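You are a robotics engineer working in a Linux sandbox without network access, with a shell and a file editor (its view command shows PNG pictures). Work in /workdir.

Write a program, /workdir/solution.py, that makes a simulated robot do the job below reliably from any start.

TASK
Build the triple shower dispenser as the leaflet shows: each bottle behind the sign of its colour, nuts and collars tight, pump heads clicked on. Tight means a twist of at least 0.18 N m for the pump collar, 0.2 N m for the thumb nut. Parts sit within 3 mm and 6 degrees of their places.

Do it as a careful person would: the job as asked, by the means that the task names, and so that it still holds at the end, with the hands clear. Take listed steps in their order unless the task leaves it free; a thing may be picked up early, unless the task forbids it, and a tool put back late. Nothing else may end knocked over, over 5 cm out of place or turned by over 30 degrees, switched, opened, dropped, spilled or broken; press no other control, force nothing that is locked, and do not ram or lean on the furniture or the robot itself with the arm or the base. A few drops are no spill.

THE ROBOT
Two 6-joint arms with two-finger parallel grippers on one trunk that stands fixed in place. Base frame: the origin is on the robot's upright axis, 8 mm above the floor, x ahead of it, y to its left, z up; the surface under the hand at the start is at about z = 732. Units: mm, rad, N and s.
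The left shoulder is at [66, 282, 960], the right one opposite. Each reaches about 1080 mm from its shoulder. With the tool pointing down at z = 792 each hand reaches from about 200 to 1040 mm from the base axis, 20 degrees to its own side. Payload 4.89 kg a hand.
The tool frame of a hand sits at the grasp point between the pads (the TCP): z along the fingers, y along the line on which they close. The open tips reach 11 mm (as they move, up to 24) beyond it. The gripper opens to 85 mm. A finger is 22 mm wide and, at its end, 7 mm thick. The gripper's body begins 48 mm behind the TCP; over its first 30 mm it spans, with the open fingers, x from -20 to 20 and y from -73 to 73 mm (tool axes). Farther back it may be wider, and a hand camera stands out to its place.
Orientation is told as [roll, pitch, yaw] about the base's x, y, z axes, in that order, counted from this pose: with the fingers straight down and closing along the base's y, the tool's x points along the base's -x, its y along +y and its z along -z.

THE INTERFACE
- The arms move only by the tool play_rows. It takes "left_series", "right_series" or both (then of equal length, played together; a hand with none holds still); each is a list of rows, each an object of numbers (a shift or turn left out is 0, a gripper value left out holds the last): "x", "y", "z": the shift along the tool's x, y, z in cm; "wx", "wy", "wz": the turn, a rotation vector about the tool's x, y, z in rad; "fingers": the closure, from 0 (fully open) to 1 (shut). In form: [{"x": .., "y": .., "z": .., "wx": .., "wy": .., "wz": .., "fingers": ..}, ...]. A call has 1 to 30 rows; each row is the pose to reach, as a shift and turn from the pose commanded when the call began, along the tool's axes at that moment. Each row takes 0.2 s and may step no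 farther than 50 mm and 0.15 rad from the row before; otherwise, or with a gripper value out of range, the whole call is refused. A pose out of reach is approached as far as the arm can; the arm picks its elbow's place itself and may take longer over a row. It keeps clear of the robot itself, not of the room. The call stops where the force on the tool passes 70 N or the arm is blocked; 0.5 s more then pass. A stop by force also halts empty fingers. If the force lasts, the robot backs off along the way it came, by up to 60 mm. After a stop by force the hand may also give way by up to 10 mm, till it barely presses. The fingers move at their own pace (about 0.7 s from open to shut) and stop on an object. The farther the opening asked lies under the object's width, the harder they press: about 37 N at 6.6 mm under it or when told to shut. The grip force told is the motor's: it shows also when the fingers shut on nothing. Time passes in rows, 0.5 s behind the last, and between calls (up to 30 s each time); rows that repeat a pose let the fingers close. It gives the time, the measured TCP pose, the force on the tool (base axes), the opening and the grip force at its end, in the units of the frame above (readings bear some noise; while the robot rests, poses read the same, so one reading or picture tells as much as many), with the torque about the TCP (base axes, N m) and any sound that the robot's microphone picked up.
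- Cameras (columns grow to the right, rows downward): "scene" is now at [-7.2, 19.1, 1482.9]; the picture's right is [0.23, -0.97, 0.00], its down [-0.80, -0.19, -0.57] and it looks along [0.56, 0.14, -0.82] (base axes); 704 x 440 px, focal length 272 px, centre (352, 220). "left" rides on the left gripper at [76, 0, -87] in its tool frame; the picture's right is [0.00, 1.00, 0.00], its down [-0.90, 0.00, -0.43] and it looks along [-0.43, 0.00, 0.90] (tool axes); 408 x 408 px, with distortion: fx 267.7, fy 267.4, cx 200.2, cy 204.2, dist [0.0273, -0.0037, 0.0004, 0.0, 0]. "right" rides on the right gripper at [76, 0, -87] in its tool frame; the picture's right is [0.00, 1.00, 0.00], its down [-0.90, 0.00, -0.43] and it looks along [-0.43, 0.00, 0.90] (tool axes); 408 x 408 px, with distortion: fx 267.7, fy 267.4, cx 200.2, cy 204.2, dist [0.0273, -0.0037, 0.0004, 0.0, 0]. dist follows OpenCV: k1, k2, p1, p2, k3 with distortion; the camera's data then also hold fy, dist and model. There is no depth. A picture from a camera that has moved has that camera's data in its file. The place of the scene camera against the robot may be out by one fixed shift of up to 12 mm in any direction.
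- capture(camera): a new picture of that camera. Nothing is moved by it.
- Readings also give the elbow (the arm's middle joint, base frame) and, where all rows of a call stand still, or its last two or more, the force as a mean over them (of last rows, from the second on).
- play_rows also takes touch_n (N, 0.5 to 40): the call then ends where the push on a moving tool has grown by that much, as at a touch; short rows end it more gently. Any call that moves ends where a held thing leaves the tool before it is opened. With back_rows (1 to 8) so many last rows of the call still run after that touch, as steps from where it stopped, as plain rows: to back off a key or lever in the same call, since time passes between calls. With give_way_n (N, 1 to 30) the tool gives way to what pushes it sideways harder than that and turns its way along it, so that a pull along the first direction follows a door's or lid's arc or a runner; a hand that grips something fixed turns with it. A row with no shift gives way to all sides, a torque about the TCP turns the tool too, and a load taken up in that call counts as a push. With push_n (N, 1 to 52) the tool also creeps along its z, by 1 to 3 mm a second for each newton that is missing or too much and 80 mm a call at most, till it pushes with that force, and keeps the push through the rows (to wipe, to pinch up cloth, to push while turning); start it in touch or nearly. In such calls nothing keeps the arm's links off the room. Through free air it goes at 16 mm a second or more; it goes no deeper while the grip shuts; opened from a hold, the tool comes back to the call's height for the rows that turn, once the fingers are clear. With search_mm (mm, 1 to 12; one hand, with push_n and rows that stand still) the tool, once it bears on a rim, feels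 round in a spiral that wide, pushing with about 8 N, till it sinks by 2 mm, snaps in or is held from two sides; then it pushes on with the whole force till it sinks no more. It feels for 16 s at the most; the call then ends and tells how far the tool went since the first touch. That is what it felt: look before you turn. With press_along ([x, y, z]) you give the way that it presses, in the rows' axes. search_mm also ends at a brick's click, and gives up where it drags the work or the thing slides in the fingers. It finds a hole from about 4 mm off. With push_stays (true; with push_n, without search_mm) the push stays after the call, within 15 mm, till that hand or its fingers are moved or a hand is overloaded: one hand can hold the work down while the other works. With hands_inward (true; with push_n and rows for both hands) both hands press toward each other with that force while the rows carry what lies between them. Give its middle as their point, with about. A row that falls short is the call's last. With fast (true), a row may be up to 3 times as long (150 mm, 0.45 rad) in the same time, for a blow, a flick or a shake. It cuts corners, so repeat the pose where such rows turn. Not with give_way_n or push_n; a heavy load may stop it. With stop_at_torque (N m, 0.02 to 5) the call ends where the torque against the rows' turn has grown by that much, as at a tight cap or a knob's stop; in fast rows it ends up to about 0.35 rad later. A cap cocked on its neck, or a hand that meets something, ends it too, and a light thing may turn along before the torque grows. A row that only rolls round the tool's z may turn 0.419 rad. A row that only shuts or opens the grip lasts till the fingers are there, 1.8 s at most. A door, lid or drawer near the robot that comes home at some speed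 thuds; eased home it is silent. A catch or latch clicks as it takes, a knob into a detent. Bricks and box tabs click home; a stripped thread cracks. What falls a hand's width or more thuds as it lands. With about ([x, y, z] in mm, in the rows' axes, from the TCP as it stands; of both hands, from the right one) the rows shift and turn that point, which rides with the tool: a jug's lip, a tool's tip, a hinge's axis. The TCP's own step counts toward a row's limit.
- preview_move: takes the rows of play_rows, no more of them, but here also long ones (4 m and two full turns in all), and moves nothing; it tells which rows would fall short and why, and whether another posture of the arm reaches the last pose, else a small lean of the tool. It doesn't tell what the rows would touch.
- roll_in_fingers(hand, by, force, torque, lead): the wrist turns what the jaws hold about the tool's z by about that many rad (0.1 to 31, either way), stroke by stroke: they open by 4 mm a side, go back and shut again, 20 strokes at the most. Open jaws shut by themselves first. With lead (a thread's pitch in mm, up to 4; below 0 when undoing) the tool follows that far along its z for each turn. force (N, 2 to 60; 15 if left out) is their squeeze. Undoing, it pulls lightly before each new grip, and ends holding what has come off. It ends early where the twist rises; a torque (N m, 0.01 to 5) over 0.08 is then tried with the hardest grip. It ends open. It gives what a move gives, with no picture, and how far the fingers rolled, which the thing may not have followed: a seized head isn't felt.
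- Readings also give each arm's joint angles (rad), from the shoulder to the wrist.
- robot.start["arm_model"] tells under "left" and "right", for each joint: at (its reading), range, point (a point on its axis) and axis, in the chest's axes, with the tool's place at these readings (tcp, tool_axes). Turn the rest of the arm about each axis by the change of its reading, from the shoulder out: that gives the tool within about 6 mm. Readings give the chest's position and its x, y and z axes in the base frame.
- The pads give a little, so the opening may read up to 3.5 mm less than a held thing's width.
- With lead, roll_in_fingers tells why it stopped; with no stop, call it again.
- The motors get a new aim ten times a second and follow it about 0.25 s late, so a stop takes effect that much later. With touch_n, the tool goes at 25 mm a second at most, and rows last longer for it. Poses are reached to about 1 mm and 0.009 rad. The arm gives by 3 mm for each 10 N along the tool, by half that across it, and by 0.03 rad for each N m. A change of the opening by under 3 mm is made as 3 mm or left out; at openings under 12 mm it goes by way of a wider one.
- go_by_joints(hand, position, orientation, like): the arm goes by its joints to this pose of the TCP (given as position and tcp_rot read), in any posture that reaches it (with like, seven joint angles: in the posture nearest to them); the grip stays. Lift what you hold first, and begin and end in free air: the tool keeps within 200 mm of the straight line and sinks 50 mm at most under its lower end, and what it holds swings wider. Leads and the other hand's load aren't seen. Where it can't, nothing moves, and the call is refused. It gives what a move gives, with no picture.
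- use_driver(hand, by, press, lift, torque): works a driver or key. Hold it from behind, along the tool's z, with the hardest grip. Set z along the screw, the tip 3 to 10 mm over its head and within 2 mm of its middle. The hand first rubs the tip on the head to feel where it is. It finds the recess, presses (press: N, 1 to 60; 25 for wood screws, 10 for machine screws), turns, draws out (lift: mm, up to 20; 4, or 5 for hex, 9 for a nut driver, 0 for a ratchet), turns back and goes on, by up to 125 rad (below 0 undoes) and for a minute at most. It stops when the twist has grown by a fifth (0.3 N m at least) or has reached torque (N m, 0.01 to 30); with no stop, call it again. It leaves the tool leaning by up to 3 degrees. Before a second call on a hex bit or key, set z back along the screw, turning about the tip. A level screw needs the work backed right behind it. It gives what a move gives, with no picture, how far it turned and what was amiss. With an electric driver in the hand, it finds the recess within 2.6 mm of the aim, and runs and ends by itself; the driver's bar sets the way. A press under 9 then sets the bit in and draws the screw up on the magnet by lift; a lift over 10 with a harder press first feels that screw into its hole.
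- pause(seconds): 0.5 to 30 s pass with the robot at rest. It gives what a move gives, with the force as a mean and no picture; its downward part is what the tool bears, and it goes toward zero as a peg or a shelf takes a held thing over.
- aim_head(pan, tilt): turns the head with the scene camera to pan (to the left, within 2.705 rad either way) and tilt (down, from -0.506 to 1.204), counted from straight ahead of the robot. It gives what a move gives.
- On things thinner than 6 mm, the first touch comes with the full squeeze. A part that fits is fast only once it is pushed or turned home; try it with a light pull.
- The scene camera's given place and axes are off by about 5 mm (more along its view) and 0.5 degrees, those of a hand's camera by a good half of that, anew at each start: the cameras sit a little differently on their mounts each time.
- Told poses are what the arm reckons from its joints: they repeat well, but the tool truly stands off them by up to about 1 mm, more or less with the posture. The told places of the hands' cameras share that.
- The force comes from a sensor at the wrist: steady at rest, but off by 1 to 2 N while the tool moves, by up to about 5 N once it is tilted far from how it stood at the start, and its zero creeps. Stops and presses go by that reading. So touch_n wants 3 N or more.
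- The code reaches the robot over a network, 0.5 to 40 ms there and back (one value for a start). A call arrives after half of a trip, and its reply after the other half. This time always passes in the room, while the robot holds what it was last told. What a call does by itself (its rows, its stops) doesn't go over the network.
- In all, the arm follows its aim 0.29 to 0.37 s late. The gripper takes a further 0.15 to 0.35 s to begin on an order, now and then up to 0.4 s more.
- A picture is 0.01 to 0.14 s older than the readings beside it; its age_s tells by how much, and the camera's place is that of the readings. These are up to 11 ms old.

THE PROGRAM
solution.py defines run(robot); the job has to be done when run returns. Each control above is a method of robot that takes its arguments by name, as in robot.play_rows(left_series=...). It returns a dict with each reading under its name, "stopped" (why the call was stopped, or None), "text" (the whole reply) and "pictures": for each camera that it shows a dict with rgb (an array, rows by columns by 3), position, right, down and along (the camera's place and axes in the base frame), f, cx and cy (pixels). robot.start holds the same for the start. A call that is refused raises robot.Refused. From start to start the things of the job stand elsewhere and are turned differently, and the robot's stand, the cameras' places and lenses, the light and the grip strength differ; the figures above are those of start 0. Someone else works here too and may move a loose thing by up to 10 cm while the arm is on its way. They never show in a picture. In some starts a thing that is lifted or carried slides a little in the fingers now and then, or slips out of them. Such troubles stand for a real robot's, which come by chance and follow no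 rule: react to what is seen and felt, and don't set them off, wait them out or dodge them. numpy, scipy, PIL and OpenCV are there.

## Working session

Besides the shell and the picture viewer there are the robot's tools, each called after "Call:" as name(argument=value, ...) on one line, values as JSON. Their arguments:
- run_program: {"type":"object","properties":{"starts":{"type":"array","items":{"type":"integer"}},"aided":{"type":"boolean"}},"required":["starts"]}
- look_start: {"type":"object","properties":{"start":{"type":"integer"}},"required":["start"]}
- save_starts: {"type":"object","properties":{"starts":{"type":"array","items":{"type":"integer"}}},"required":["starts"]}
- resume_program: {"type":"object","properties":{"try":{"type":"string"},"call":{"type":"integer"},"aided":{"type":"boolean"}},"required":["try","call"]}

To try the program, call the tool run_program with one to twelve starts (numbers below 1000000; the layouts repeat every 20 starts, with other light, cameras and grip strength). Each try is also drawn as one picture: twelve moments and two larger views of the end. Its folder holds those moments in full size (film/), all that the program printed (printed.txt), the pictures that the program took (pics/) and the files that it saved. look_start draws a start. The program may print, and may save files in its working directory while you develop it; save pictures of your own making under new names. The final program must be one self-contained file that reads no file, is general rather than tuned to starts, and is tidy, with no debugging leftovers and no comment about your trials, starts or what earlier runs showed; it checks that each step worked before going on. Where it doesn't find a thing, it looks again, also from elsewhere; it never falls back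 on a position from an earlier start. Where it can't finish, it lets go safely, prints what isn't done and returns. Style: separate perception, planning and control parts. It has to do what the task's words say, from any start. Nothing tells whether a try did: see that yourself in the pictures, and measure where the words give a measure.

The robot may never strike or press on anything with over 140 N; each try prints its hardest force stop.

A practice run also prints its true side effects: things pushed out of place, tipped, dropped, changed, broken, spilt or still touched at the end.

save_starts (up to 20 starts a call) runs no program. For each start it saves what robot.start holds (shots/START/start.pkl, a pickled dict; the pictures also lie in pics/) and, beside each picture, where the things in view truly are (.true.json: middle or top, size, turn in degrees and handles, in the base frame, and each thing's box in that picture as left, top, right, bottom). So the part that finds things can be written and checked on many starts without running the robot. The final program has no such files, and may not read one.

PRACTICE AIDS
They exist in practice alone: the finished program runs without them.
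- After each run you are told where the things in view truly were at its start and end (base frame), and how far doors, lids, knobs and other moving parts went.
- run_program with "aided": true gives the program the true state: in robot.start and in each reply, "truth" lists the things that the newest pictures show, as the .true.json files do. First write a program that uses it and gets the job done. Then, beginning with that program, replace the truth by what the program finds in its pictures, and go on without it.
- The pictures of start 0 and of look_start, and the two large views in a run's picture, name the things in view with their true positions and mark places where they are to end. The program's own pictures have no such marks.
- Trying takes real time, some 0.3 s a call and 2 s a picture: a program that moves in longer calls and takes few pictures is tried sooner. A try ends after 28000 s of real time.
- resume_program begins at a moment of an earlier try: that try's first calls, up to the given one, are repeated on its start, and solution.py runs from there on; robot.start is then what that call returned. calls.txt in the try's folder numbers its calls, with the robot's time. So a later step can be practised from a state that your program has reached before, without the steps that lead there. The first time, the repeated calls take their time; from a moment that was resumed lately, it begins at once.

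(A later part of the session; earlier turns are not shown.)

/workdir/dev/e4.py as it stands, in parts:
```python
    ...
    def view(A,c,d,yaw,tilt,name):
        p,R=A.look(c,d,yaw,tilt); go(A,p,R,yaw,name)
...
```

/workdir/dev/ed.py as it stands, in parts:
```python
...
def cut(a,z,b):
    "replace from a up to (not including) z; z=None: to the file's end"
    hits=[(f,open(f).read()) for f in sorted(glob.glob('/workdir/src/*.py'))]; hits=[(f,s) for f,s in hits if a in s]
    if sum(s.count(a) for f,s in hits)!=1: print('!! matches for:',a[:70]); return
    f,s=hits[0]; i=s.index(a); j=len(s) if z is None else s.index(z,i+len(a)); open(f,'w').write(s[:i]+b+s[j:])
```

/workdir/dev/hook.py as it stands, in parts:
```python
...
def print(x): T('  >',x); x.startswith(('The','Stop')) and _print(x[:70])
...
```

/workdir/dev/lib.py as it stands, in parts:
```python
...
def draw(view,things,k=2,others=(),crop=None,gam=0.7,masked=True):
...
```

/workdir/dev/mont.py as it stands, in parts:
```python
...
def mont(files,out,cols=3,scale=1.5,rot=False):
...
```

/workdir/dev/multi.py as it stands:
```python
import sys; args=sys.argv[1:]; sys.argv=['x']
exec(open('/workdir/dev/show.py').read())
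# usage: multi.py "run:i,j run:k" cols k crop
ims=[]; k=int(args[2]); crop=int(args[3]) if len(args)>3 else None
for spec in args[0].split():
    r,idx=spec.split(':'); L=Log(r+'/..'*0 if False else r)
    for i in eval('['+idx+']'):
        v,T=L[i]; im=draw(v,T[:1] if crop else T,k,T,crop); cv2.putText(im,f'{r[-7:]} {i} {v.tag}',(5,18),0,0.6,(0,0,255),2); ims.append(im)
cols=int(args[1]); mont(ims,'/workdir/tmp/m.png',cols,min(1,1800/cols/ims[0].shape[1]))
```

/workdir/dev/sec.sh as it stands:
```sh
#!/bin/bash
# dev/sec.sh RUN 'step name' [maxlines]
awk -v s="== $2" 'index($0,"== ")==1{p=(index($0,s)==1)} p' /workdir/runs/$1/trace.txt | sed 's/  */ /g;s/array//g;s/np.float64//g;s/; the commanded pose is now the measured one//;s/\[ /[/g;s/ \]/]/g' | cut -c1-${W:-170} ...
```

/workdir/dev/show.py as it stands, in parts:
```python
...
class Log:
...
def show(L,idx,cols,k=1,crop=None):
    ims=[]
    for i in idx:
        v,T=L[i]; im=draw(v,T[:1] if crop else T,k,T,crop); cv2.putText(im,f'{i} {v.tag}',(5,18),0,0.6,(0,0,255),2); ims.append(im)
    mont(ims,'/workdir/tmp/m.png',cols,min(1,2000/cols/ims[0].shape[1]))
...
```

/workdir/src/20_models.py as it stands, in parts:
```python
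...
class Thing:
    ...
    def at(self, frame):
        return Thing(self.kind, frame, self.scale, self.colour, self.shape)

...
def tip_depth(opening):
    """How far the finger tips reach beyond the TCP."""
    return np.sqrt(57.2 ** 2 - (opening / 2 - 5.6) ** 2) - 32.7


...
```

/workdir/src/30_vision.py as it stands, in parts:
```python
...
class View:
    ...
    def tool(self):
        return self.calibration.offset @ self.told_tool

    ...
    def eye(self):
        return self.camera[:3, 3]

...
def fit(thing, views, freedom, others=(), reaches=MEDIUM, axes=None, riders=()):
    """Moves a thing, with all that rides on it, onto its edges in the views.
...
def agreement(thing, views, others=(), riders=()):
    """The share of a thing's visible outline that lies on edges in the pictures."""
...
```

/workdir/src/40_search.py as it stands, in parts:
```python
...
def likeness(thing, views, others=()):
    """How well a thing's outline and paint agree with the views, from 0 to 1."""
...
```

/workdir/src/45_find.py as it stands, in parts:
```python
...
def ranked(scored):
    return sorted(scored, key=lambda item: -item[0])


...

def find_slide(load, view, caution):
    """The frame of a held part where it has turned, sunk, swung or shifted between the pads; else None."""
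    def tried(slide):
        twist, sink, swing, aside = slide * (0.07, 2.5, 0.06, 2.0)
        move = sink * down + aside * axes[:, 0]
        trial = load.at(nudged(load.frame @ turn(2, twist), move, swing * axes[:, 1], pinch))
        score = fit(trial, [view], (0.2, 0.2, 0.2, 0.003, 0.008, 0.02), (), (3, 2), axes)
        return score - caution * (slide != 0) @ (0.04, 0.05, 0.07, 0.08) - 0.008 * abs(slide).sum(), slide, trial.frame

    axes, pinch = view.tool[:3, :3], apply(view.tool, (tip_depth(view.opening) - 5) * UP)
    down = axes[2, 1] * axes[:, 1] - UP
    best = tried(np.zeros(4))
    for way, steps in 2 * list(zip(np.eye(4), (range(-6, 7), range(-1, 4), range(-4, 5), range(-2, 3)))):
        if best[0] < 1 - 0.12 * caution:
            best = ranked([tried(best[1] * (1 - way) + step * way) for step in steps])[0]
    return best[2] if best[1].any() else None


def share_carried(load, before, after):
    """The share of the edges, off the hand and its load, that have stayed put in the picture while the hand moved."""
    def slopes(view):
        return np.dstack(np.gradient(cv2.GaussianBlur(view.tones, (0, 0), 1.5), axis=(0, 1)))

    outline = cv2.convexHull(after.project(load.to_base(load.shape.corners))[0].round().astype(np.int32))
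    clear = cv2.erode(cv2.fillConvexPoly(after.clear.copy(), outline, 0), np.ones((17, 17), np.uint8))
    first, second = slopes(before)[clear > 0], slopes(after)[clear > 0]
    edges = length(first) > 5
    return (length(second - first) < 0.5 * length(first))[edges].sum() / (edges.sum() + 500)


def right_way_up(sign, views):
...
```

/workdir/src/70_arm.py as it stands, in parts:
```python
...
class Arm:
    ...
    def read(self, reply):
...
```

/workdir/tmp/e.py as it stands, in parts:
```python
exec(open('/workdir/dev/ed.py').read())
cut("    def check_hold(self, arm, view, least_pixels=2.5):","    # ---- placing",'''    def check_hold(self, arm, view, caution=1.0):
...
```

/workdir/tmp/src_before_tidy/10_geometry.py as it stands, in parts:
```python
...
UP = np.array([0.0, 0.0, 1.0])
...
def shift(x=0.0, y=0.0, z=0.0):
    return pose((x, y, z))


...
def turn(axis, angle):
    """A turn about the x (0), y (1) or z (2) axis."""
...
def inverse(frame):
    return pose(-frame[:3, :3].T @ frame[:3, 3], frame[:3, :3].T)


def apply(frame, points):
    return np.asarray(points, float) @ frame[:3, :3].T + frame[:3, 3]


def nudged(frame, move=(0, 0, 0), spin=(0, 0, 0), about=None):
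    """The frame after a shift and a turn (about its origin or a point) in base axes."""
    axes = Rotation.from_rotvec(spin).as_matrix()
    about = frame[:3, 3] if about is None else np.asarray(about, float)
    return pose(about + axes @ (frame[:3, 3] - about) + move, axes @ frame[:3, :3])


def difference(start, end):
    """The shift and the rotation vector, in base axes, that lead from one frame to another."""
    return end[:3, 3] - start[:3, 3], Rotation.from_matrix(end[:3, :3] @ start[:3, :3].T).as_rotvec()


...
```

```bash
cd /workdir && W=170 dev/sec.sh 047_start235 'right head' 70
```

```text
== right head view 195 call 1108 t 2345 real 4115
 pick right at [406.5 -339.1 9.6] up 0 cost 0.0 tilt 0 lift 30 
 search board [('0.61', ([393.7, -266.8, 0.]), 0)]
 search board [('0.56', ([395. , -281.7, 0.]), 0)]
 search board [('0.84', ([396.9, -277.2, 0.]), 0)]
 sight [-0.8 2.7 -1.] [0. 0. 1.] like 0.89 0.89
 held 22.0/21.8 t2398.9
 push (15,) {'push_stays': True} [0.1 -0.1 -0.2] [-0.1 0.2 -0.] [-5.4 3.8 14.8]
 twist_off [-0.5 0. 11.7] [0.1 -0. 0.] [1.2 1.4 0.]
 share 0.13
 hold SLID () [0. 0.1 -0.] [-0. 0. -12.5] view 202
 stand 0.76 [0.1 -0.6 0.] [0. 0. -0.1]
 lower [0.5 0.3 12.] [-0.2 -0.3 -0.2] [1.2 1.3 -0.4]
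 push (8,) {'search_mm': 3} [0.5 2. -1.1] [-0.1 -0. -0.5] [0.6 0. 8.5]
 hold SLID (0.5,) [2.2 0.2 7.4] [0. -0.2 3.5] view 204
 stand 0.76 [0. -0.3 0.] [0. 0. 0.]
 lower [-0.5 0.9 4.7] [0.1 0.1 -0.2] [2. 1.2 -0.3]
 hold SLID () [0.1 0. 7.4] [0. -0.2 -0.4] view 205
 push (12,) {} [0.3 0.4 -0.9] [0.3 -0. -0.] [-0.2 3.3 12.5]
 push (20,) {} [-0.1 0.2 -0.4] [0. -0.1 0.] [-1.3 2.8 18.5]
 push (28,) {} [-0.1 0.4 -1.] [-0.1 0.2 0.1] [-4. 0.6 28.4]
 push (24,) twist {} [-1.6 0. -6.4] [-0. 0.1 -0.4] [-6.2 2. 24.4]
 push (28,) twist {} [3.2 1.8 -22.9] [0.2 -0.1 -0.] [0.7 7.1 26.9]
 push (32,) twist {} [0. -0.2 -3.7] [-0.1 -0.1 0.] [-0.8 6.9 32.9]
 push (38,) {} [0.1 0. -0.2] [0. 0. 0.] [-1.9 6.3 37.4]
 push (46,) {} [-0.1 0. -0.3] [-0.1 0. 0.] [-3.7 5.3 45.5]
 ~ t2592.9 | heard thud open 33.6 [552.6 8.7 881.5] [1. 1.8 0.1]
 push (12,) {} [0.3 0.7 -10.3] [0.2 -0.1 -0.] [0.7 1.5 12.8]
 !! the head did not click in press [view 206 call 1220] 
 > right head: the head did not click
 stand 0.74 [0.1 0.7 0.] [0. 0. -0.]
 search head [('0.61', ([478.8, 43.8, 6.9]), 0)]
 search head [('0.76', ([479.8, 43.9, 34.2]), 179)]
 pick left at [479.8 43.9 34.2] up 180 cost 3.0 tilt 150 lift 30 RELAY
 sight [-0.8 -0.4 1.1] [-0. 0. 0.6] like 0.81 0.78
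 !! the fingers met something on the way to the head in grip [view 214 call 1261] 
 > right head: the fingers met something on the way to the head
 stand 0.73 [0.1 -0. 0.] [0. 0. 0.]
 search head [('0.77', ([479.8, 44. , 34.9]), 179)]
 pick left at [479.8 44. 34.9] up 180 cost 3.6 tilt 150 lift 30 RELAY
 sight [-0.3 0.1 0.] [0. -0. -0.2] like 0.65 0.69
 !! the fingers met something on the way to the head in grip [view 222 call 1300] 
 > right head: the fingers met something on the way to the head
 stand 0.73 [0. -0. 0.] [0. 0. -0.]
 search head [('0.72', ([480. , 44.3, 34.9]), 179)]
 search head [('0.73', ([480.1, 44.6, 34.4]), 178)]
 search head [('0.68', ([480.5, 44.6, 34.9]), 179)]
 search head [('0.71', ([483.4, 47.1, 30.3]), 167)]
 pick left at [480. 44.3 34.9] up 180 cost 3.0 tilt 150 lift 30 RELAY
 sight [0. -0.2 0.2] [-0. -0. -0.4] like 0.79 0.75
 !! the fingers met something on the way to the head in grip [view 238 call 1368] 
 > right head: the fingers met something on the way to the head
 stand 0.74 [-0.2 0.1 0.] [0. 0. 0.]
 search head [('0.76', ([479.8, 44.3, 35.2]), 179)]
 search head [('0.76', ([480.1, 44.5, 34.6]), 179)]
 search head [('0.71', ([480.1, 44.5, 35.2]), 179)]
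 search head [('0.60', ([920. , 636.3, 11.6]), 26)]
 pick left at [479.8 44.3 35.2] up 180 cost 3.6 tilt 150 lift 30 RELAY
 sight [-0.4 0.4 0.] [-0. 0. 0.2] like 0.68 0.70
 !! the fingers met something on the way to the head in grip [view 254 call 1437] 
 > right head: the fingers met something on the way to the head
 stand 0.74 [0.2 -0.2 0.] [0. 0. -0.]
 search head [('0.78', ([479.8, 44.6, 35.2]), 179)]
 search head [('0.78', ([479.8, 44.7, 35.]), 179)]
 search head [('0.73', ([480.6, 45.2, 33.8]), 179)]
 search head [('0.74', ([481.2, 45.5, 33.4]), 177)]
 pick left at [479.8 44.6 35.2] up 180 cost 3.0 tilt 150 lift 30 RELAY
 sight [-0.3 -0.1 0.3] [-0. 0. -0.] like 0.80 0.76
 !! the fingers met something on the way to the head in grip [view 270 call 1506] 
 > right head: the fingers met something on the way to the head
```

```bash
cd /workdir && cat dev/show.py | head -60; python3 dev/multi.py "047_start235:199,200,201,202,203,204,205,206" 4 1
```

```text
exec(open('/workdir/dev/lib.py').read())
class Log:
    def __init__(s,run):
        s.L,cal=pickle.load(open(sorted(glob.glob(f'/workdir/runs/{run}*/log.pkl'))[0],'rb')); s.cal={k:Calibration() for k in SIDES}
        for k in cal or (): vars(s.cal[k]).update(cal[k])
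    def __len__(s): return len(s.L)
    def __getitem__(s,i):
        d,things=s.L[i]; v=View.__new__(View); v.__dict__.update(d); v.picture=dict(rgb=cv2.imdecode(d['rgb'],1)); v.side=d['calibration']; v.calibration=s.cal[v.side]; v.mask_gripper()
        return v,[Thing(*t) for t in things]
def show(L,idx,cols,k=1,crop=None):
    ims=[]
    for i in idx:
        v,T=L[i]; im=draw(v,T[:1] if crop else T,k,T,crop); cv2.putText(im,f'{i} {v.tag}',(5,18),0,0.6,(0,0,255),2); ims.append(im)
    mont(ims,'/workdir/tmp/m.png',cols,min(1,2000/cols/ims[0].shape[1]))
if sys.argv[0].endswith('show.py'):
    L=Log(sys.argv[1]); show(L,[i for i in eval(sys.argv[2]) if i<len(L)],int(sys.argv[3]),*map(int,sys.argv[4:]))
```

View /workdir/tmp/m.png

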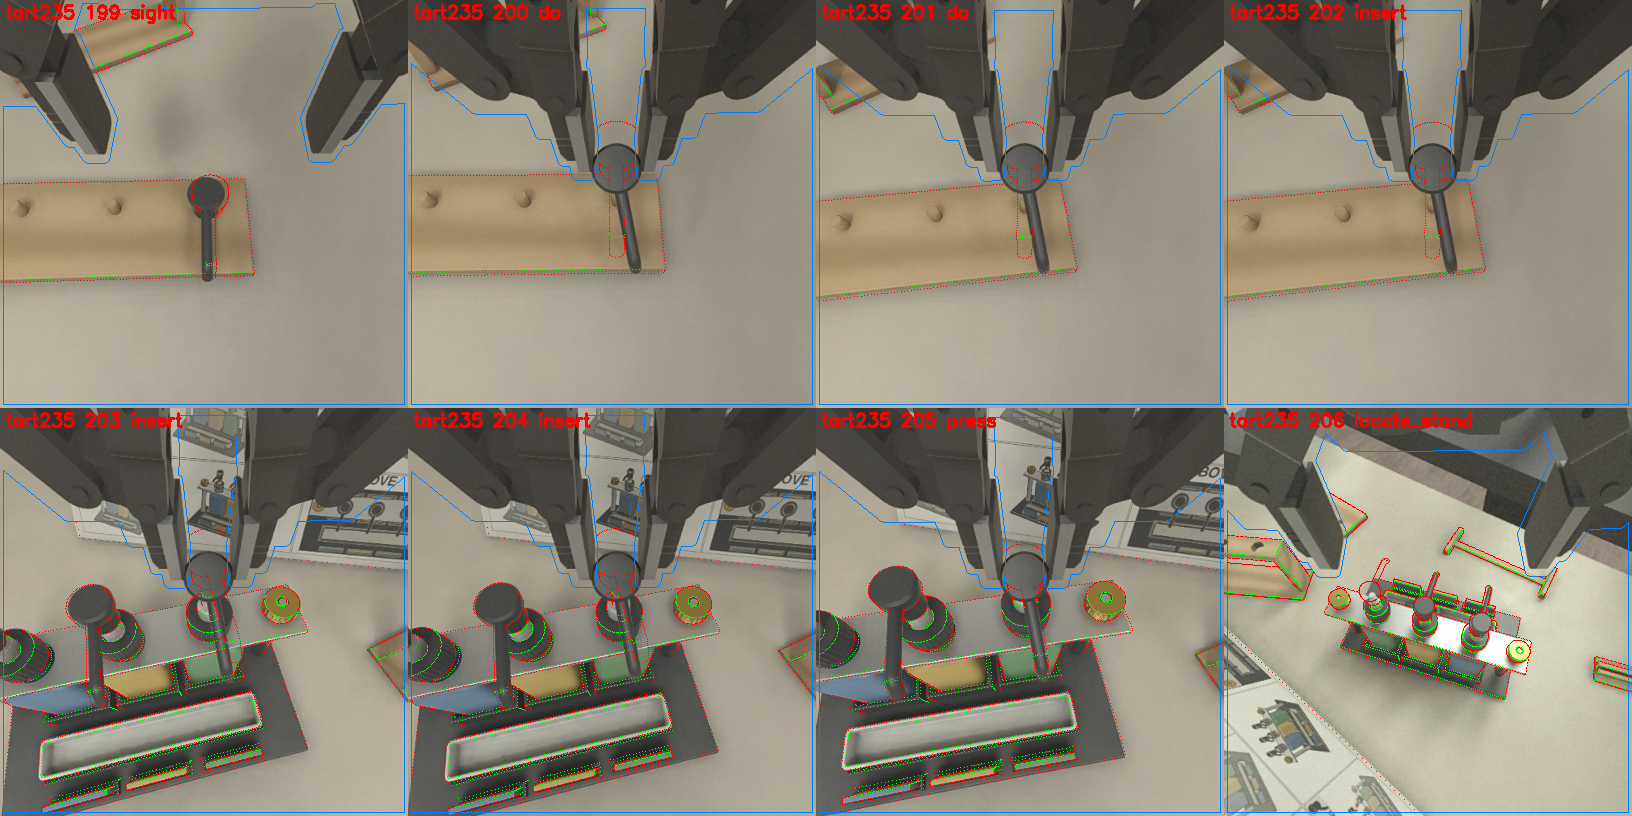

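```bash
cd /workdir && cat dev/lib.py | head -40; cat > dev/tslide2.py <<'E'
import sys; args=sys.argv[1:]; sys.argv=['x']
exec(open('/workdir/dev/show.py').read())
np.set_printoptions(precision=2,suppress=True)
L=Log('047_start235'); ims=[]
for i in (200,202,203):
    v,T=L[i]; load=T[0]
    if i==200: hold=inverse(v.tool)@load.frame
    load=load.at(v.tool@hold)
    axes, pinch = v.tool[:3, :3], apply(v.tool, (tip_depth(v.opening) - 5) * UP)
    res=[]; t0=time.time()
    for tw,sink,sw,aside in itertools.product((-0.3,-0.2,-0.1,0,0.1,0.2,0.3),(0,3,6,9,12),np.arange(-0.7,0.71,0.14),(-6,-3,0,3,6)):
        trial = load.at(nudged(load.frame @ turn(2, tw), -sink*UP+aside*axes[:,0], sw * axes[:, 1], pinch))
        q=fit(trial,[v],(1.5,0.2,1.5,0.003,0.07,0.05),(),(5,3,2),axes)
        P=v.tool@shift(z=tip_depth(v.opening)-5); m=inverse(P)@trial.frame@inverse(load.frame)@P
        res.append((q,likeness(trial,[v],[]),m,trial))
    print(i,time.time()-t0, 'nominal',agreement(load,[v]))
    for q,l,m,t in ranked(res)[:6]: print('%.2f %.2f'%(q,l),m[:3,3],np.degrees(difference(np.eye(4),m)[1]))
    ims.append(draw(v,[ranked(res)[0][3]],2,[],None))
mont(ims,'/workdir/tmp/m.png',3,0.8)
E
python3 dev/tslide2.py
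```

```text
import os; os.environ['OPENBLAS_NUM_THREADS']='1'
import pickle,sys,glob,time,json,copy
sys.path.insert(0,'/workdir/dev'); from mont import mont
for f in sorted(glob.glob('/workdir/src/*.py')): exec(compile(open(f).read(),f,'exec'))
np.set_printoptions(suppress=True,precision=2,linewidth=160)
def dataset(n,mounts):
    L=pickle.load(open(glob.glob(f'/workdir/runs/00[89]_start{n}/log.pkl')[0],'rb')); V=[]; T=[]
    for e in L:
        v=View(e['pic'],e['tool'],e['opening'],mounts.setdefault(e['side'],Calibration())); v.side=e['side']; v.name=e['name']; V.append(v)
        for t in e['truth']:
            if not any(u['name']==t['name'] and length(np.subtract(u['centre'],t['centre']))<8 for u in T): T.append(t)
    return V,T
def draw(view,things,k=2,others=(),crop=None,gam=0.7,masked=True):
    im=cv2.resize((255*(view.rgb/255)**gam).astype(np.uint8)[...,::-1],None,fx=k,fy=k,interpolation=cv2.INTER_CUBIC)
    for c in cv2.findContours(view.clear,cv2.RETR_LIST,cv2.CHAIN_APPROX_NONE)[0]: cv2.polylines(im,[c*k+k//2],True,(255,128,0))
    px=[]
    for t in things:
        o=Outline(t,view,others,masked); px.append(o.pixels)
        for p,r in zip(o.pixels,o.rim):
            q=np.round((p+.5)*k-.5).astype(int); cv2.circle(im,tuple(q.tolist()),0,(0,0,255) if r else (0,255,0),-1)
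    if crop:
        c=((px[0].min(0)+px[0].max(0))/2 if len(px[0]) else np.array([204,204])); c=np.clip(c,crop,408-crop).astype(int)
        im=im[(c[1]-crop)*k:(c[1]+crop)*k,(c[0]-crop)*k:(c[0]+crop)*k]
    return im[::-1,::-1].copy()
def ortho(views,z,things=(),cell=2.0,low=(200,-550),high=(1150,750),label=''):
    xs=np.arange(high[0],low[0],-cell); ys=np.arange(high[1],low[1],-cell)
    P=np.stack(np.broadcast_arrays(xs[:,None],ys,z),-1); im=np.zeros(P.shape,np.float32); best=np.full(P.shape[:2],1e9)
    for v in views:
        px,d=v.project(P); c=length(P-v.eye)+1e9*~(v.sees(px)&(d>30)); m=c<best; im[m]=(sample(v.rgb,px)/v.white*190)[m]; best[m]=c[m]
    im=np.clip(im,0,255).astype(np.uint8)[...,::-1].copy()
    for t in things:
        v=min(views,key=lambda v:length(t.pivot-v.eye)+1e9*(not v.sees(v.project(t.pivot)[0])))
        o=Outline(t,v)
        if len(o.pixels):
            for p in v.on_level(o.pixels[o.rim],z): cv2.circle(im,(int((high[1]-p[1])/cell),int((high[0]-p[0])/cell)),0,(0,0,255),-1)
    cv2.putText(im,label,(5,22),0,0.8,(255,0,0),2)
    return im
def _rays(self, pixels):
    seen = flat = (np.asarray(pixels, float) - self.centre) / self.focal
    for _ in range(4): flat = flat + seen - self._distort(flat)
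200 11.104262828826904 nominal 0.18333700207234585
0.92 0.92 [ 8.19 -0.02  3.85] [  3.   -28.58 -10.41]
0.92 0.92 [ 8.08 -0.02  4.07] [  3.01 -28.44 -10.4 ]
0.92 0.92 [ 7.95 -0.03  4.31] [  3.   -28.28 -10.4 ]
0.91 0.91 [ 7.78 -0.04  4.48] [  3.14 -28.84 -10.35]
0.91 0.91 [ 7.89 -0.01  4.53] [  2.82 -27.54 -10.48]
0.91 0.91 [ 7.54 -0.03  4.91] [  3.01 -28.35 -10.39]
202 11.06175446510315 nominal 0.20881566469977453
0.92 0.92 [ 7.8  -0.1   3.87] [  3.   -28.4  -10.44]
0.92 0.92 [ 7.67 -0.1   4.12] [  2.98 -28.24 -10.44]
0.92 0.92 [ 7.94 -0.09  3.62] [  2.99 -28.57 -10.45]
0.92 0.92 [ 7.66 -0.1   3.99] [  3.14 -29.07 -10.4 ]
0.91 0.91 [ 7.54 -0.11  4.28] [  3.08 -28.66 -10.4 ]
0.91 0.91 [ 7.7  -0.09  4.23] [  2.78 -27.37 -10.5 ]
203 11.062856912612915 nominal 0.3278622059719508
0.87 0.87 [5.52 0.14 9.52] [  2.94 -28.54 -10.84]
0.86 0.86 [7.42 0.09 4.46] [  3.48 -32.75 -10.4 ]
0.85 0.85 [8.29 0.   4.17] [  2.81 -26.48 -10.44]
0.85 0.85 [7.66 0.05 4.  ] [  3.52 -33.   -10.34]
0.84 0.84 [8.18 0.05 4.38] [  2.82 -26.56 -10.51]
0.84 0.84 [6.35 0.09 9.12] [  2.4  -22.97 -10.78]
```

View /workdir/tmp/m.png

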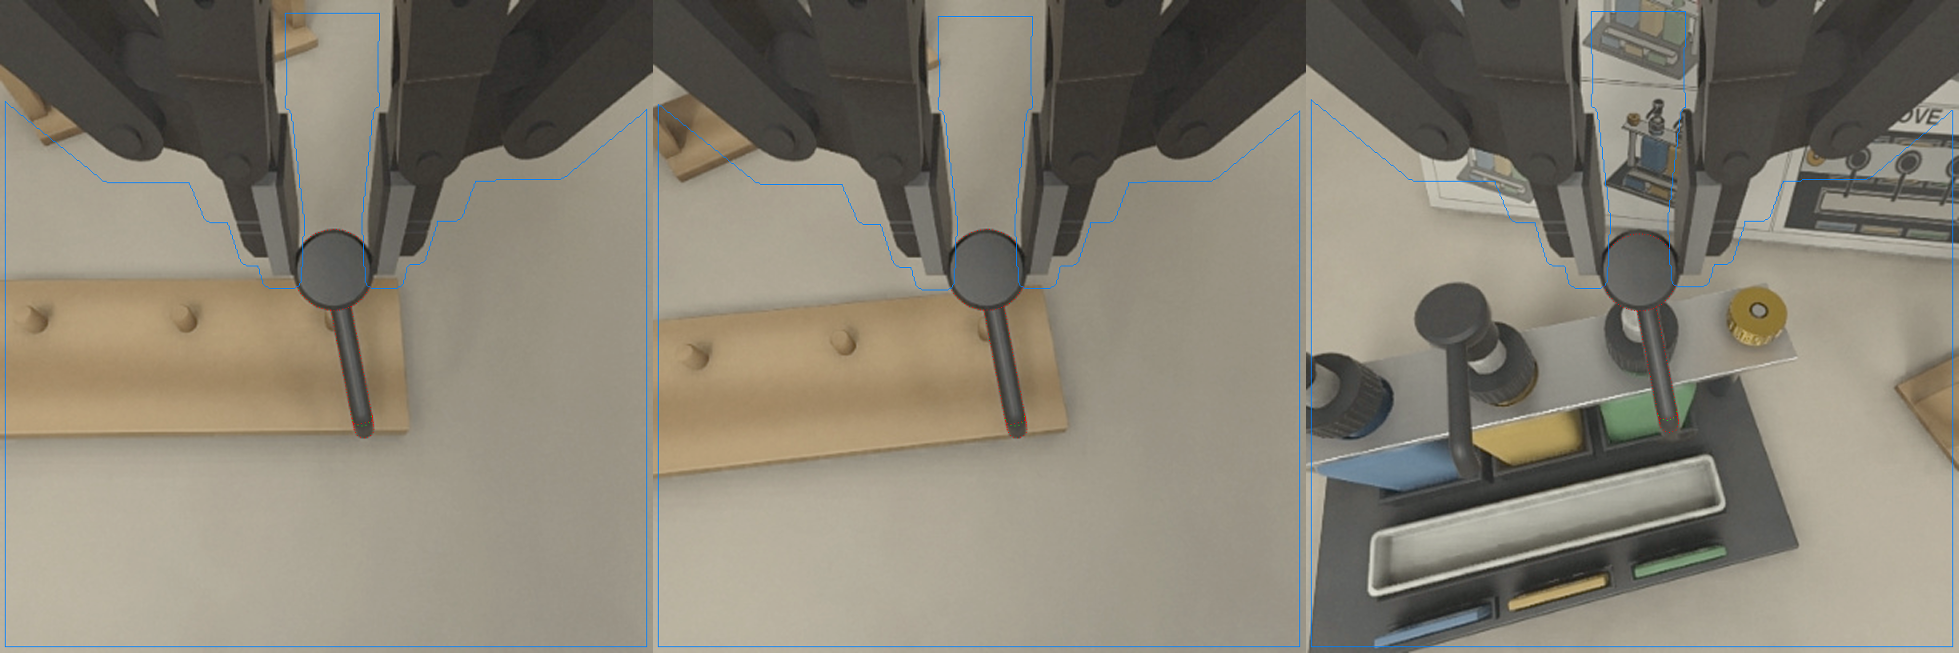

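```bash
cd /workdir && for d in runs/0{28,30,38,46,47}_*; do awk -v d=$(basename $d) '/^==/{s=$2" "$3} /twist_off/{print d,s,$0} /hold SLID/{print d,s,$0}' $d/trace.txt; done | tr -s ' ' | cut -c1-130
```

```text
038_start154 left nut hold SLID () [ 4.6 -0.2 0.7] [ -0.1 -14. -0. ] view 95
038_start154 left head hold SLID (1.0,) [-0.2 -0.1 -0.5] [-0. -0.6 4.4] view 150
038_start155 right head hold SLID (1.0,) [-0. 0.3 0.1] [ 0. 0.1 -12.3] view 180
038_start155 green sign hold SLID () [-0.9 -0.1 -1.7] [ 0.1 0.1 -0.7] view 213
038_start155 green sign hold SLID (0.0,) [-1.9 -0.1 -2.4] [0.1 3.4 0.5] view 216
038_start157 yellow sign hold SLID () [ 0. -0.1 -2.5] [-0. -0. 2.2] view 41
038_start157 bar view hold SLID (1.0,) [ 0.1 -0.1 2.9] [ 0. -0. -0.1] view 75
038_start157 left insert hold SLID () [-0.9 0.1 2.4] [0. 0.7 0. ] view 92
038_start157 left insert hold SLID (1.0,) [-0.2 -0.2 2.5] [-0.1 0.2 0. ] view 93
046_start115 0 hold SLID () [ 0.1 -0.5 0.3] [-0. 0.3 -4.7] view 22
046_start175 0 hold SLID () [0.3 1.3 0.2] [ 3.9 -0.1 0.3] view 45
046_start175 2 hold SLID () [-0.2 0.3 0. ] [-0. 0.5 -3.1] view 82
046_start175 2 hold SLID () [-0.6 0.2 -0.3] [0.1 0. 4.7] view 150
047_start200 left insert hold SLID (1.0,) [-0.8 -0.1 2.4] [-0.1 0.7 -0. ] view 102
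047_start200 middle insert hold SLID (1.0,) [-0.5 -0. 2.4] [0.1 0.4 0. ] view 108
047_start201 green sign hold SLID () [ 0. -0.2 -2.5] [ 0.1 -0.1 -0.7] view 47
047_start202 right insert hold SLID (1.0,) [1.9 0. 0. ] [-0. 0.1 0. ] view 108
047_start203 blue sign hold SLID (1.0,) [-0. -0. -2.5] [-0. -0. 0.1] view 33
047_start203 yellow sign hold SLID () [-0.1 0.1 -0.1] [ 0. 0. -2.4] view 41
047_start203 green sign hold SLID (1.0,) [-0. -0. -2.5] [-0. 0. -0.4] view 51
047_start215 blue bottle hold SLID (1.0,) [-0.5 -0. 4.7] [-0.1 0.5 -0.5] view 63
047_start215 middle insert hold SLID () [ 1.3 -0.1 -0.1] [-0.1 0.4 0. ] view 104
047_start215 left head twist_off [-0.1 0.2 11.6] [-0.1 -0.2 -0. ] [ 0.4 -0.3 0.4]
047_start215 middle head hold SLID () [ 0.2 -0.3 0.1] [ 0. 0. -2.8] view 162
047_start215 right head twist_off [-0.1 -0.1 12.2] [-0.1 -0.2 -0. ] [-0.7 0.3 -0.1]
047_start219 left insert hold SLID () [-0.7 0.3 2.4] [0.2 0.5 0. ] view 89
047_start235 left head hold SLID () [ 0.1 -0.3 0.5] [-0. 0.6 -4.8] view 167
047_start235 left head hold SLID (1.0,) [ 0.1 -0. 0.2] [-0. 0.1 -4.5] view 168
047_start235 middle head twist_off [-0.6 0.4 12.2] [ 0.1 -0. -0.1] [-0.2 0.1 -0.7]
047_start235 right head twist_off [-0.5 0. 11.7] [ 0.1 -0. 0. ] [1.2 1.4 0. ]
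047_start235 right head hold SLID () [ 0. 0.1 -0. ] [ -0. 0. -12.5] view 202
047_start235 right head hold SLID (0.5,) [2.2 0.2 7.4] [ 0. -0.2 3.5] view 204
047_start235 right head hold SLID () [0.1 0. 7.4] [ 0. -0.2 -0.4] view 205
```

```bash
cd /workdir && cat dev/ed.py && python3 - <<'E'
exec(open('/workdir/dev/ed.py').read())
cut('def find_slide(', 'def share_carried(', '''def find_slide(load, view, caution):
    """The frame of a held part where it has turned, sunk, swung or shifted between the pads; else None.

    Small slides are tried one kind at a time. Where none of them suits, large ones are tried in all combinations.
    """
    def fitted(slide, freedom, reaches):
        twist, sink, swing, aside = np.multiply(slide, (0.07, 2.5, 0.06, 2.0))
        move = sink * down + aside * axes[:, 0]
        trial = load.at(nudged(load.frame @ turn(2, twist), move, swing * axes[:, 1], pinch))
        return fit(trial, [view], freedom, (), reaches, axes), trial.frame

    def tried(slide):
        score, frame = fitted(slide, (0.2, 0.2, 0.2, 0.003, 0.008, 0.02), (3, 2))
        return score - caution * (slide != 0) @ (0.04, 0.05, 0.07, 0.08) - 0.008 * abs(slide).sum(), slide, frame

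    axes, pinch = view.tool[:3, :3], apply(view.tool, (tip_depth(view.opening) - 5) * UP)
    down = axes[2, 1] * axes[:, 1] - UP
    best = tried(np.zeros(4))
    for way, steps in 2 * list(zip(np.eye(4), (range(-6, 7), range(-1, 4), range(-4, 5), range(-2, 3)))):
        if best[0] < 1 - 0.12 * caution:
            best = ranked([tried(best[1] * (1 - way) + step * way) for step in steps])[0]
    if best[0] < 0.65:
        slides = itertools.product(range(-4, 5, 2), (-2, 0, 2), range(-10, 11, 2), range(-4, 5, 2))
        score, frame = ranked([fitted(slide, (1.5, 0.2, 1.5, 0.003, 0.07, 0.05), (5, 3, 2)) for slide in slides])[0]
        if score > max(best[0] + 0.25, 0.75):
            return frame
    return best[2] if best[1].any() else None


''')
E
cat > dev/tslide.py <<'E'
import sys; args=sys.argv[1:]; sys.argv=['x']
exec(open('/workdir/dev/show.py').read())
np.set_printoptions(precision=1); n=0; t0=time.time(); cau=float(os.environ.get('C',1)); S={}
_r=ranked; last=[]
def ranked(x):
    r=_r(x)
    if len(x)>100: last.append(r[0][0])
    return r
for d in sorted(sum((glob.glob(f'/workdir/runs/{p}*/log.pkl') for p in args),[])):
    r=d.split('/')[-2]; L=Log(r); tag=[e[0]['tag'] for e in L.L]
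    for i in range(2,len(L)):
        if tag[i]==tag[i-1]=='insert'!=tag[i-2]:
            a,T=L[i-1]; hold=inverse(a.tool)@T[0].frame
            for j in i-1,i:
                v=L[j][0]; p=T[0].at(v.tool@hold); last.clear(); t1=time.time(); f=find_slide(p,v,cau); n+=1; q=agreement(p if f is None else p.at(f),[v]); S.setdefault(p.kind,[]).append(q)
                if last:
                    f1=p.frame if f is None else f
                    P=v.tool@shift(z=tip_depth(v.opening)-5); m=inverse(P)@f1@inverse(p.frame)@P
                    print(f'{r}:{j}',p.kind,'%.2f>%.2f'%(agreement(p,[v]),q),'far %.2f'%last[0],m[:3,3],np.degrees(difference(np.eye(4),m)[1])[1:],'%.0fs'%(time.time()-t1),flush=True)
                if f is not None: hold=inverse(v.tool)@f
print(n,time.time()-t0)
for k,s in S.items(): print(k,len(s),np.percentile(s,[0,10,50,90]).round(2).tolist())
E
(timeout 560 python3 dev/tslide.py 047 > tmp/a.txt &  timeout 560 python3 dev/tslide.py 038 > tmp/b.txt; wait); wc -l tmp/a.txt tmp/b.txt; tail -50 tmp/a.txt; tail -40 tmp/b.txt
```

```text
import glob
def rep(a,b,n=1):
    hits=[(f,open(f).read()) for f in sorted(glob.glob('/workdir/src/*.py'))]; hits=[(f,s) for f,s in hits if a in s]
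    c=sum(s.count(a) for f,s in hits)
    if c!=n: print('!! %d matches for: %s'%(c,a[:70])); return
    for f,s in hits: open(f,'w').write(s.replace(a,b))
def cut(a,z,b):
    "replace from a up to (not including) z; z=None: to the file's end"
    hits=[(f,open(f).read()) for f in sorted(glob.glob('/workdir/src/*.py'))]; hits=[(f,s) for f,s in hits if a in s]
    if sum(s.count(a) for f,s in hits)!=1: print('!! matches for:',a[:70]); return
    f,s=hits[0]; i=s.index(a); j=len(s) if z is None else s.index(z,i+len(a)); open(f,'w').write(s[:i]+b+s[j:])
  27 tmp/a.txt
  24 tmp/b.txt
  51 total
047_start200:101 insert 0.58>0.65 far 0.68 [ 0.3 -0.1 -2.4] [-0.2 -0. ] 4s
047_start200:108 insert 0.58>0.65 far 0.70 [-0.4 -0.   2.4] [0.4 0. ] 4s
047_start200:113 insert 0.58>0.58 far 0.72 [-0.  0.  0.] [-0. -0.] 4s
047_start200:114 insert 0.49>0.49 far 0.68 [ 0. -0.  0.] [-0. -0.] 4s
047_start202:108 insert 0.61>0.70 far 0.71 [1.9 0.  0. ] [0.2 0. ] 4s
047_start203:92 insert 0.59>0.59 far 0.71 [ 0. -0.  0.] [0. 0.] 4s
047_start203:98 insert 0.58>0.58 far 0.72 [-0.  0. -0.] [-0.  0.] 4s
047_start203:104 insert 0.61>0.61 far 0.70 [ 0.  0. -0.] [ 0. -0.] 4s
047_start203:105 insert 0.60>0.60 far 0.68 [ 0. -0.  0.] [-0.  0.] 4s
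047_start205:98 insert 0.62>0.62 far 0.72 [-0.  0.  0.] [ 0. -0.] 4s
047_start215:104 insert 0.62>0.73 far 0.70 [ 1.5 -0.1 -0.1] [0.4 0. ] 4s
047_start215:110 insert 0.62>0.62 far 0.76 [ 0.  0. -0.] [0. 0.] 4s
047_start218:114 insert 0.61>0.61 far 0.69 [ 0.  0. -0.] [-0.  0.] 4s
047_start219:89 insert 0.57>0.69 far 0.73 [-0.5  0.2  2.4] [0.5 0. ] 4s
047_start219:96 insert 0.56>0.56 far 0.77 [ 0. -0.  0.] [0. 0.] 4s
047_start219:102 insert 0.51>0.51 far 0.74 [0. 0. 0.] [-0.  0.] 4s
047_start235:135 insert 0.62>0.62 far 0.73 [0. 0. 0.] [ 0. -0.] 4s
047_start235:202 head 0.21>0.91 far 0.91 [7.9 0.2 3.7] [-28.4 -11.2] 3s
342 109.51315927505493
tray 18 [0.62, 0.72, 0.82, 0.91]
sign 54 [0.42, 0.63, 0.79, 0.83]
bottle 54 [0.61, 0.75, 0.87, 0.93]
bar 18 [0.61, 0.68, 0.79, 0.85]
nut 36 [0.57, 0.72, 0.85, 0.9]
insert 54 [0.49, 0.6, 0.64, 0.7]
collar 54 [0.41, 0.65, 0.79, 0.84]
head 54 [0.45, 0.65, 0.79, 0.88]
038_start147:93 insert 0.59>0.59 far 0.70 [ 0. -0.  0.] [0. 0.] 4s
038_start147:99 insert 0.63>0.63 far 0.72 [0. 0. 0.] [-0.  0.] 4s
038_start147:104 insert 0.59>0.59 far 0.71 [ 0. -0.  0.] [0. 0.] 4s
038_start147:105 insert 0.62>0.62 far 0.75 [-0.  0. -0.] [ 0. -0.] 4s
038_start154:113 insert 0.59>0.59 far 0.68 [ 0. -0.  0.] [ 0. -0.] 4s
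038_start154:114 insert 0.56>0.56 far 0.73 [0. 0. 0.] [-0. -0.] 4s
038_start154:119 insert 0.56>0.56 far 0.70 [ 0. -0. -0.] [-0.  0.] 4s
038_start154:125 insert 0.46>0.46 far 0.76 [ 0.  0. -0.] [-0.  0.] 4s
038_start154:126 insert 0.58>0.58 far 0.77 [-0.  0. -0.] [-0. -0.] 4s
038_start155:93 insert 0.58>0.58 far 0.69 [-0.  0. -0.] [-0. -0.] 4s
038_start155:180 head 0.23>0.56 far 0.66 [0.  0.3 0.1] [  0.1 -12.2] 4s
038_start155:355 sign 0.59>0.59 far 0.85 [ 0.  0. -0.] [-0.  0.] 3s
038_start157:93 insert 0.53>0.65 far 0.68 [-0.1 -0.2  2.5] [0.2 0. ] 4s
038_start157:98 insert 0.63>0.63 far 0.67 [-0. -0.  0.] [-0.  0.] 4s
038_start158:127 insert 0.64>0.64 far 0.70 [0. 0. 0.] [-0.  0.] 4s
354 98.0492045879364
tray 18 [0.23, 0.61, 0.81, 0.91]
sign 58 [0.19, 0.58, 0.73, 0.84]
bottle 54 [0.43, 0.7, 0.86, 0.91]
bar 18 [0.64, 0.68, 0.83, 0.87]
nut 36 [0.54, 0.69, 0.83, 0.88]
insert 54 [0.46, 0.57, 0.64, 0.69]
collar 54 [0.52, 0.69, 0.78, 0.84]
head 62 [0.46, 0.67, 0.78, 0.85]
```

```bash
cd /workdir && cat dev/heads.py; for p in 030 038 047; do python3 dev/heads.py $p | cut -c1-200; done
```

```text
import glob,re,sys
for d in sorted(sum((glob.glob(f'/workdir/runs/{p}*') for p in sys.argv[1:]),[])):
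    o=''; on=False
    for l in open(d+'/trace.txt'):
        if l.startswith('=='): on='head' in l; o+=' |'*on
        if not on: continue
        if 'pick' in l: o+=' T'+re.search(r'tilt (\d+)',l)[1]
        if 'lower' in l: o+=' l'+re.search(r'\[(.*?)\]',l)[1].split()[2]
        if 'push' in l: o+=' %s:%s'%(re.search(r'\((\d+)',l)[1],re.search(r'\} \[(.*?)\]',l)[1].split()[2].lstrip('-'))
        if 'snap' in l: o+=' *'
    print(d[14:],o[:230])
030_start120  | T0 l9. 12:1.8 20:0.3 28:2.2 * 38:5.2 T0 T0 T0 l31.3 T0 l0. T0 l14.8 8:0.3 l-0.1 T0 l0. T0 l0.1 T0 l0.2 T45 l21. 8:0.4 l21.2 8:0.2 l21.6 8:0.2 l2.3 T0
030_start121  | T0 l8.8 12:3.6 20:1.4 * 28:4. | T0 l7.8 12:3.6 * 20:4.6 | T0 l9.4 12:3.6 20:1.8 * 28:4.1
030_start122  | T0 l8.7 12:3.8 20:1.3 * 28:4.4 | T0 l9.4 12:3.3 20:1.5 * 28:4.2 | T0 l7.4 12:3.4 * 20:4.3
030_start123  | T0 l8.2 12:4. * 20:4.9 | T0 l8.2 12:4.1 * 20:4.2 | T0 l9.1 12:4.1 * 20:5.
030_start129  | T0 l9. 12:3.1 20:0.1 28:0.1 38:0.9 * 50:5.7 | T0 l8.9 12:3.5 20:1.5 * 28:3.9 | T0 l7. * 12:7.1
030_start130  | T0 l8.9 12:4.1 * 20:4.7 | T0 l9.3 12:3.3 20:3.9 * 28:2.1 | T0 l9. 12:3.7 20:1.4 * 28:4.2
030_start131  | T0 l9.3 12:3.5 20:1.1 * 28:4.5 | T0 l8.1 12:3.7 20:1.7 * 28:4.4 | T0 l8.2 12:3.7 20:1.4 * 28:4.3
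030_start132  | T0 l8.2 12:2.1 20:1.1 28:1.2 * 38:4.1 | T0 l7.6 12:1.4 20:1.8 28:1. * 38:4.3 | T0 l8.4 12:1.6 20:1.9 28:1.3 * 38:4.4
030_start145  | T120 l-1.2 T60 l8.9 12:2.6 20:0.2 28:0.2 38:1.2 50:7.1 12:1. 20:0.2 28:0. 38:0.1 50:0.8 T0 12:0.1 20:0. 28:0.2 38:0. 50:4.5 12:0.5 20:0.2 28:0.2 38:0.1 50:0. T0 12:0.1 20:0.1 28:0. 38:
038_start144  | T0 l6.4 * 12:7.2 | T0 l8.4 12:2.9 20:1.6 * 28:4. | T0 l7.1 12:3.5 * 20:4.6
038_start147  | T0 l9.7 12:4.1 20:1. * 28:4.3 | T0 l7.4 12:3.3 * 20:3.8 | T0 l7.9 * 12:6.3
038_start148  | T0 l9.4 12:4. 20:1.4 * 28:4.5 | T0 l9.3 12:4.1 * 20:5.2 | T0 l7.8 12:4.3 * 20:3.8
038_start153  | T0 l10.1 12:1.5 20:3.2 28:1. * 24:4. | T0 l9.5 12:3.6 20:1.1 * 28:4.7 | T0 l9.7 12:3.4 20:1.2 * 28:4.4
038_start154  | T0 l7.9 12:1.7 20:0.3 28:1.6 * 24:4.4 | T0 l5.6 12:2. * 20:3.9 | T0 l9.5 12:1.6 20:3.3 * 28:4.7
038_start155  | T0 l9.9 8:4. 12:0.2 20:0.8 * 28:4.3 | T0 l25.9 8:0.3 l25.6 8:0.2 l25.4 8:0.2 l4.6 T0 l1. T0 l25.4 8:0. l25.3 8:0.1 l25.2 8:0.1 l3.7 T0 l9.6 12:3.9 20:1.2 * 28:4.2 | T0 l8.4 T0 l9.3 12:
038_start156  | T0 l9.1 12:2.9 20:0.1 28:0. 24:3.4 * 28:2.9 | T0 l8.1 12:3.5 * 20:4.8 | T0 l8.9 12:3.5 * 20:5.
038_start157  | T0 l7.1 12:4. * 20:3.9 | T0 l6.8 * 12:7.7 | T0 l8.7 12:3.9 20:1.1 * 28:4.8
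038_start158  | T0 l8.4 12:3.3 20:1.3 * 28:4.5 | T0 l9.9 12:3.2 20:1.4 * 28:4.6 | T0 T0 l9.5 12:1.9 20:2.9 28:0.9 * 24:5.9
047_start200  | T0 l8.9 12:3.2 20:0.1 28:0.1 24:3.1 * 28:4.6 | T0 l7.7 12:3.2 * 20:4.3 | T0 l9. 12:3.5 * 20:5.6
047_start201  | T0 l7.6 12:3.4 * 20:4.2 | T0 l7.7 12:3.8 * 20:4.3 | T0 l8.5 12:3.3 20:1.5 * 28:4.1
047_start202  | T0 l8.1 12:1.5 20:0.1 28:1.1 * 24:5.2 | T0 l7.9 12:3.5 * 20:4.4 | T0 l9.3 12:3.7 20:1. * 28:4.3
047_start203  | T0 l9.3 12:3.7 20:1.6 * 28:3.9 | T0 l8.9 12:3.3 20:0.1 28:0.1 * 24:5.8 | T0 l9.4 12:4. 20:1.6 * 28:3.9
047_start205  | T120 l-1.4 T60 l8.4 T0 12:0.2 20:0.1 28:0.1 * 24:5.8 | T15 l10.2 12:3.7 20:1.1 * 28:4.7 | T30 l11.3 8:6.9 12:0.4 20:0.5 * 28:4.3
047_start215  | T0 l0.1 T0 15:0.2 l9.4 12:4.3 20:1.5 * 28:4.1 | T0 l8.1 12:4. * 20:4.5 | T0 15:0.1 l7.5 12:3.8 * 20:4.5
047_start218  | T0 l8.7 12:3.2 * 20:5.2 | T0 l9.6 12:1.8 20:2.9 28:0.7 * 24:4.3 | T0 l9. 12:2.8 20:1.9 * 28:3.9
047_start219  | T0 l9.4 12:3.9 * 20:4.9 | T0 l9.5 12:3.9 20:1.2 * 28:4.4 | T0 l8.7 12:3.3 20:1.3 * 28:4.2
047_start235  | T0 l8.4 12:3.4 20:1.4 * 28:3.7 | T0 l0.1 T0 15:0.3 l8.2 12:4. 20:1.4 * 28:3.6 | T0 15:0.2 l12. 8:1.1 l4.7 12:0.9 20:0.4 28:1. 24:6.4 28:22.9 32:3.7 38:0.2 46:0.3 12:10.3 T150 T150 T150
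```

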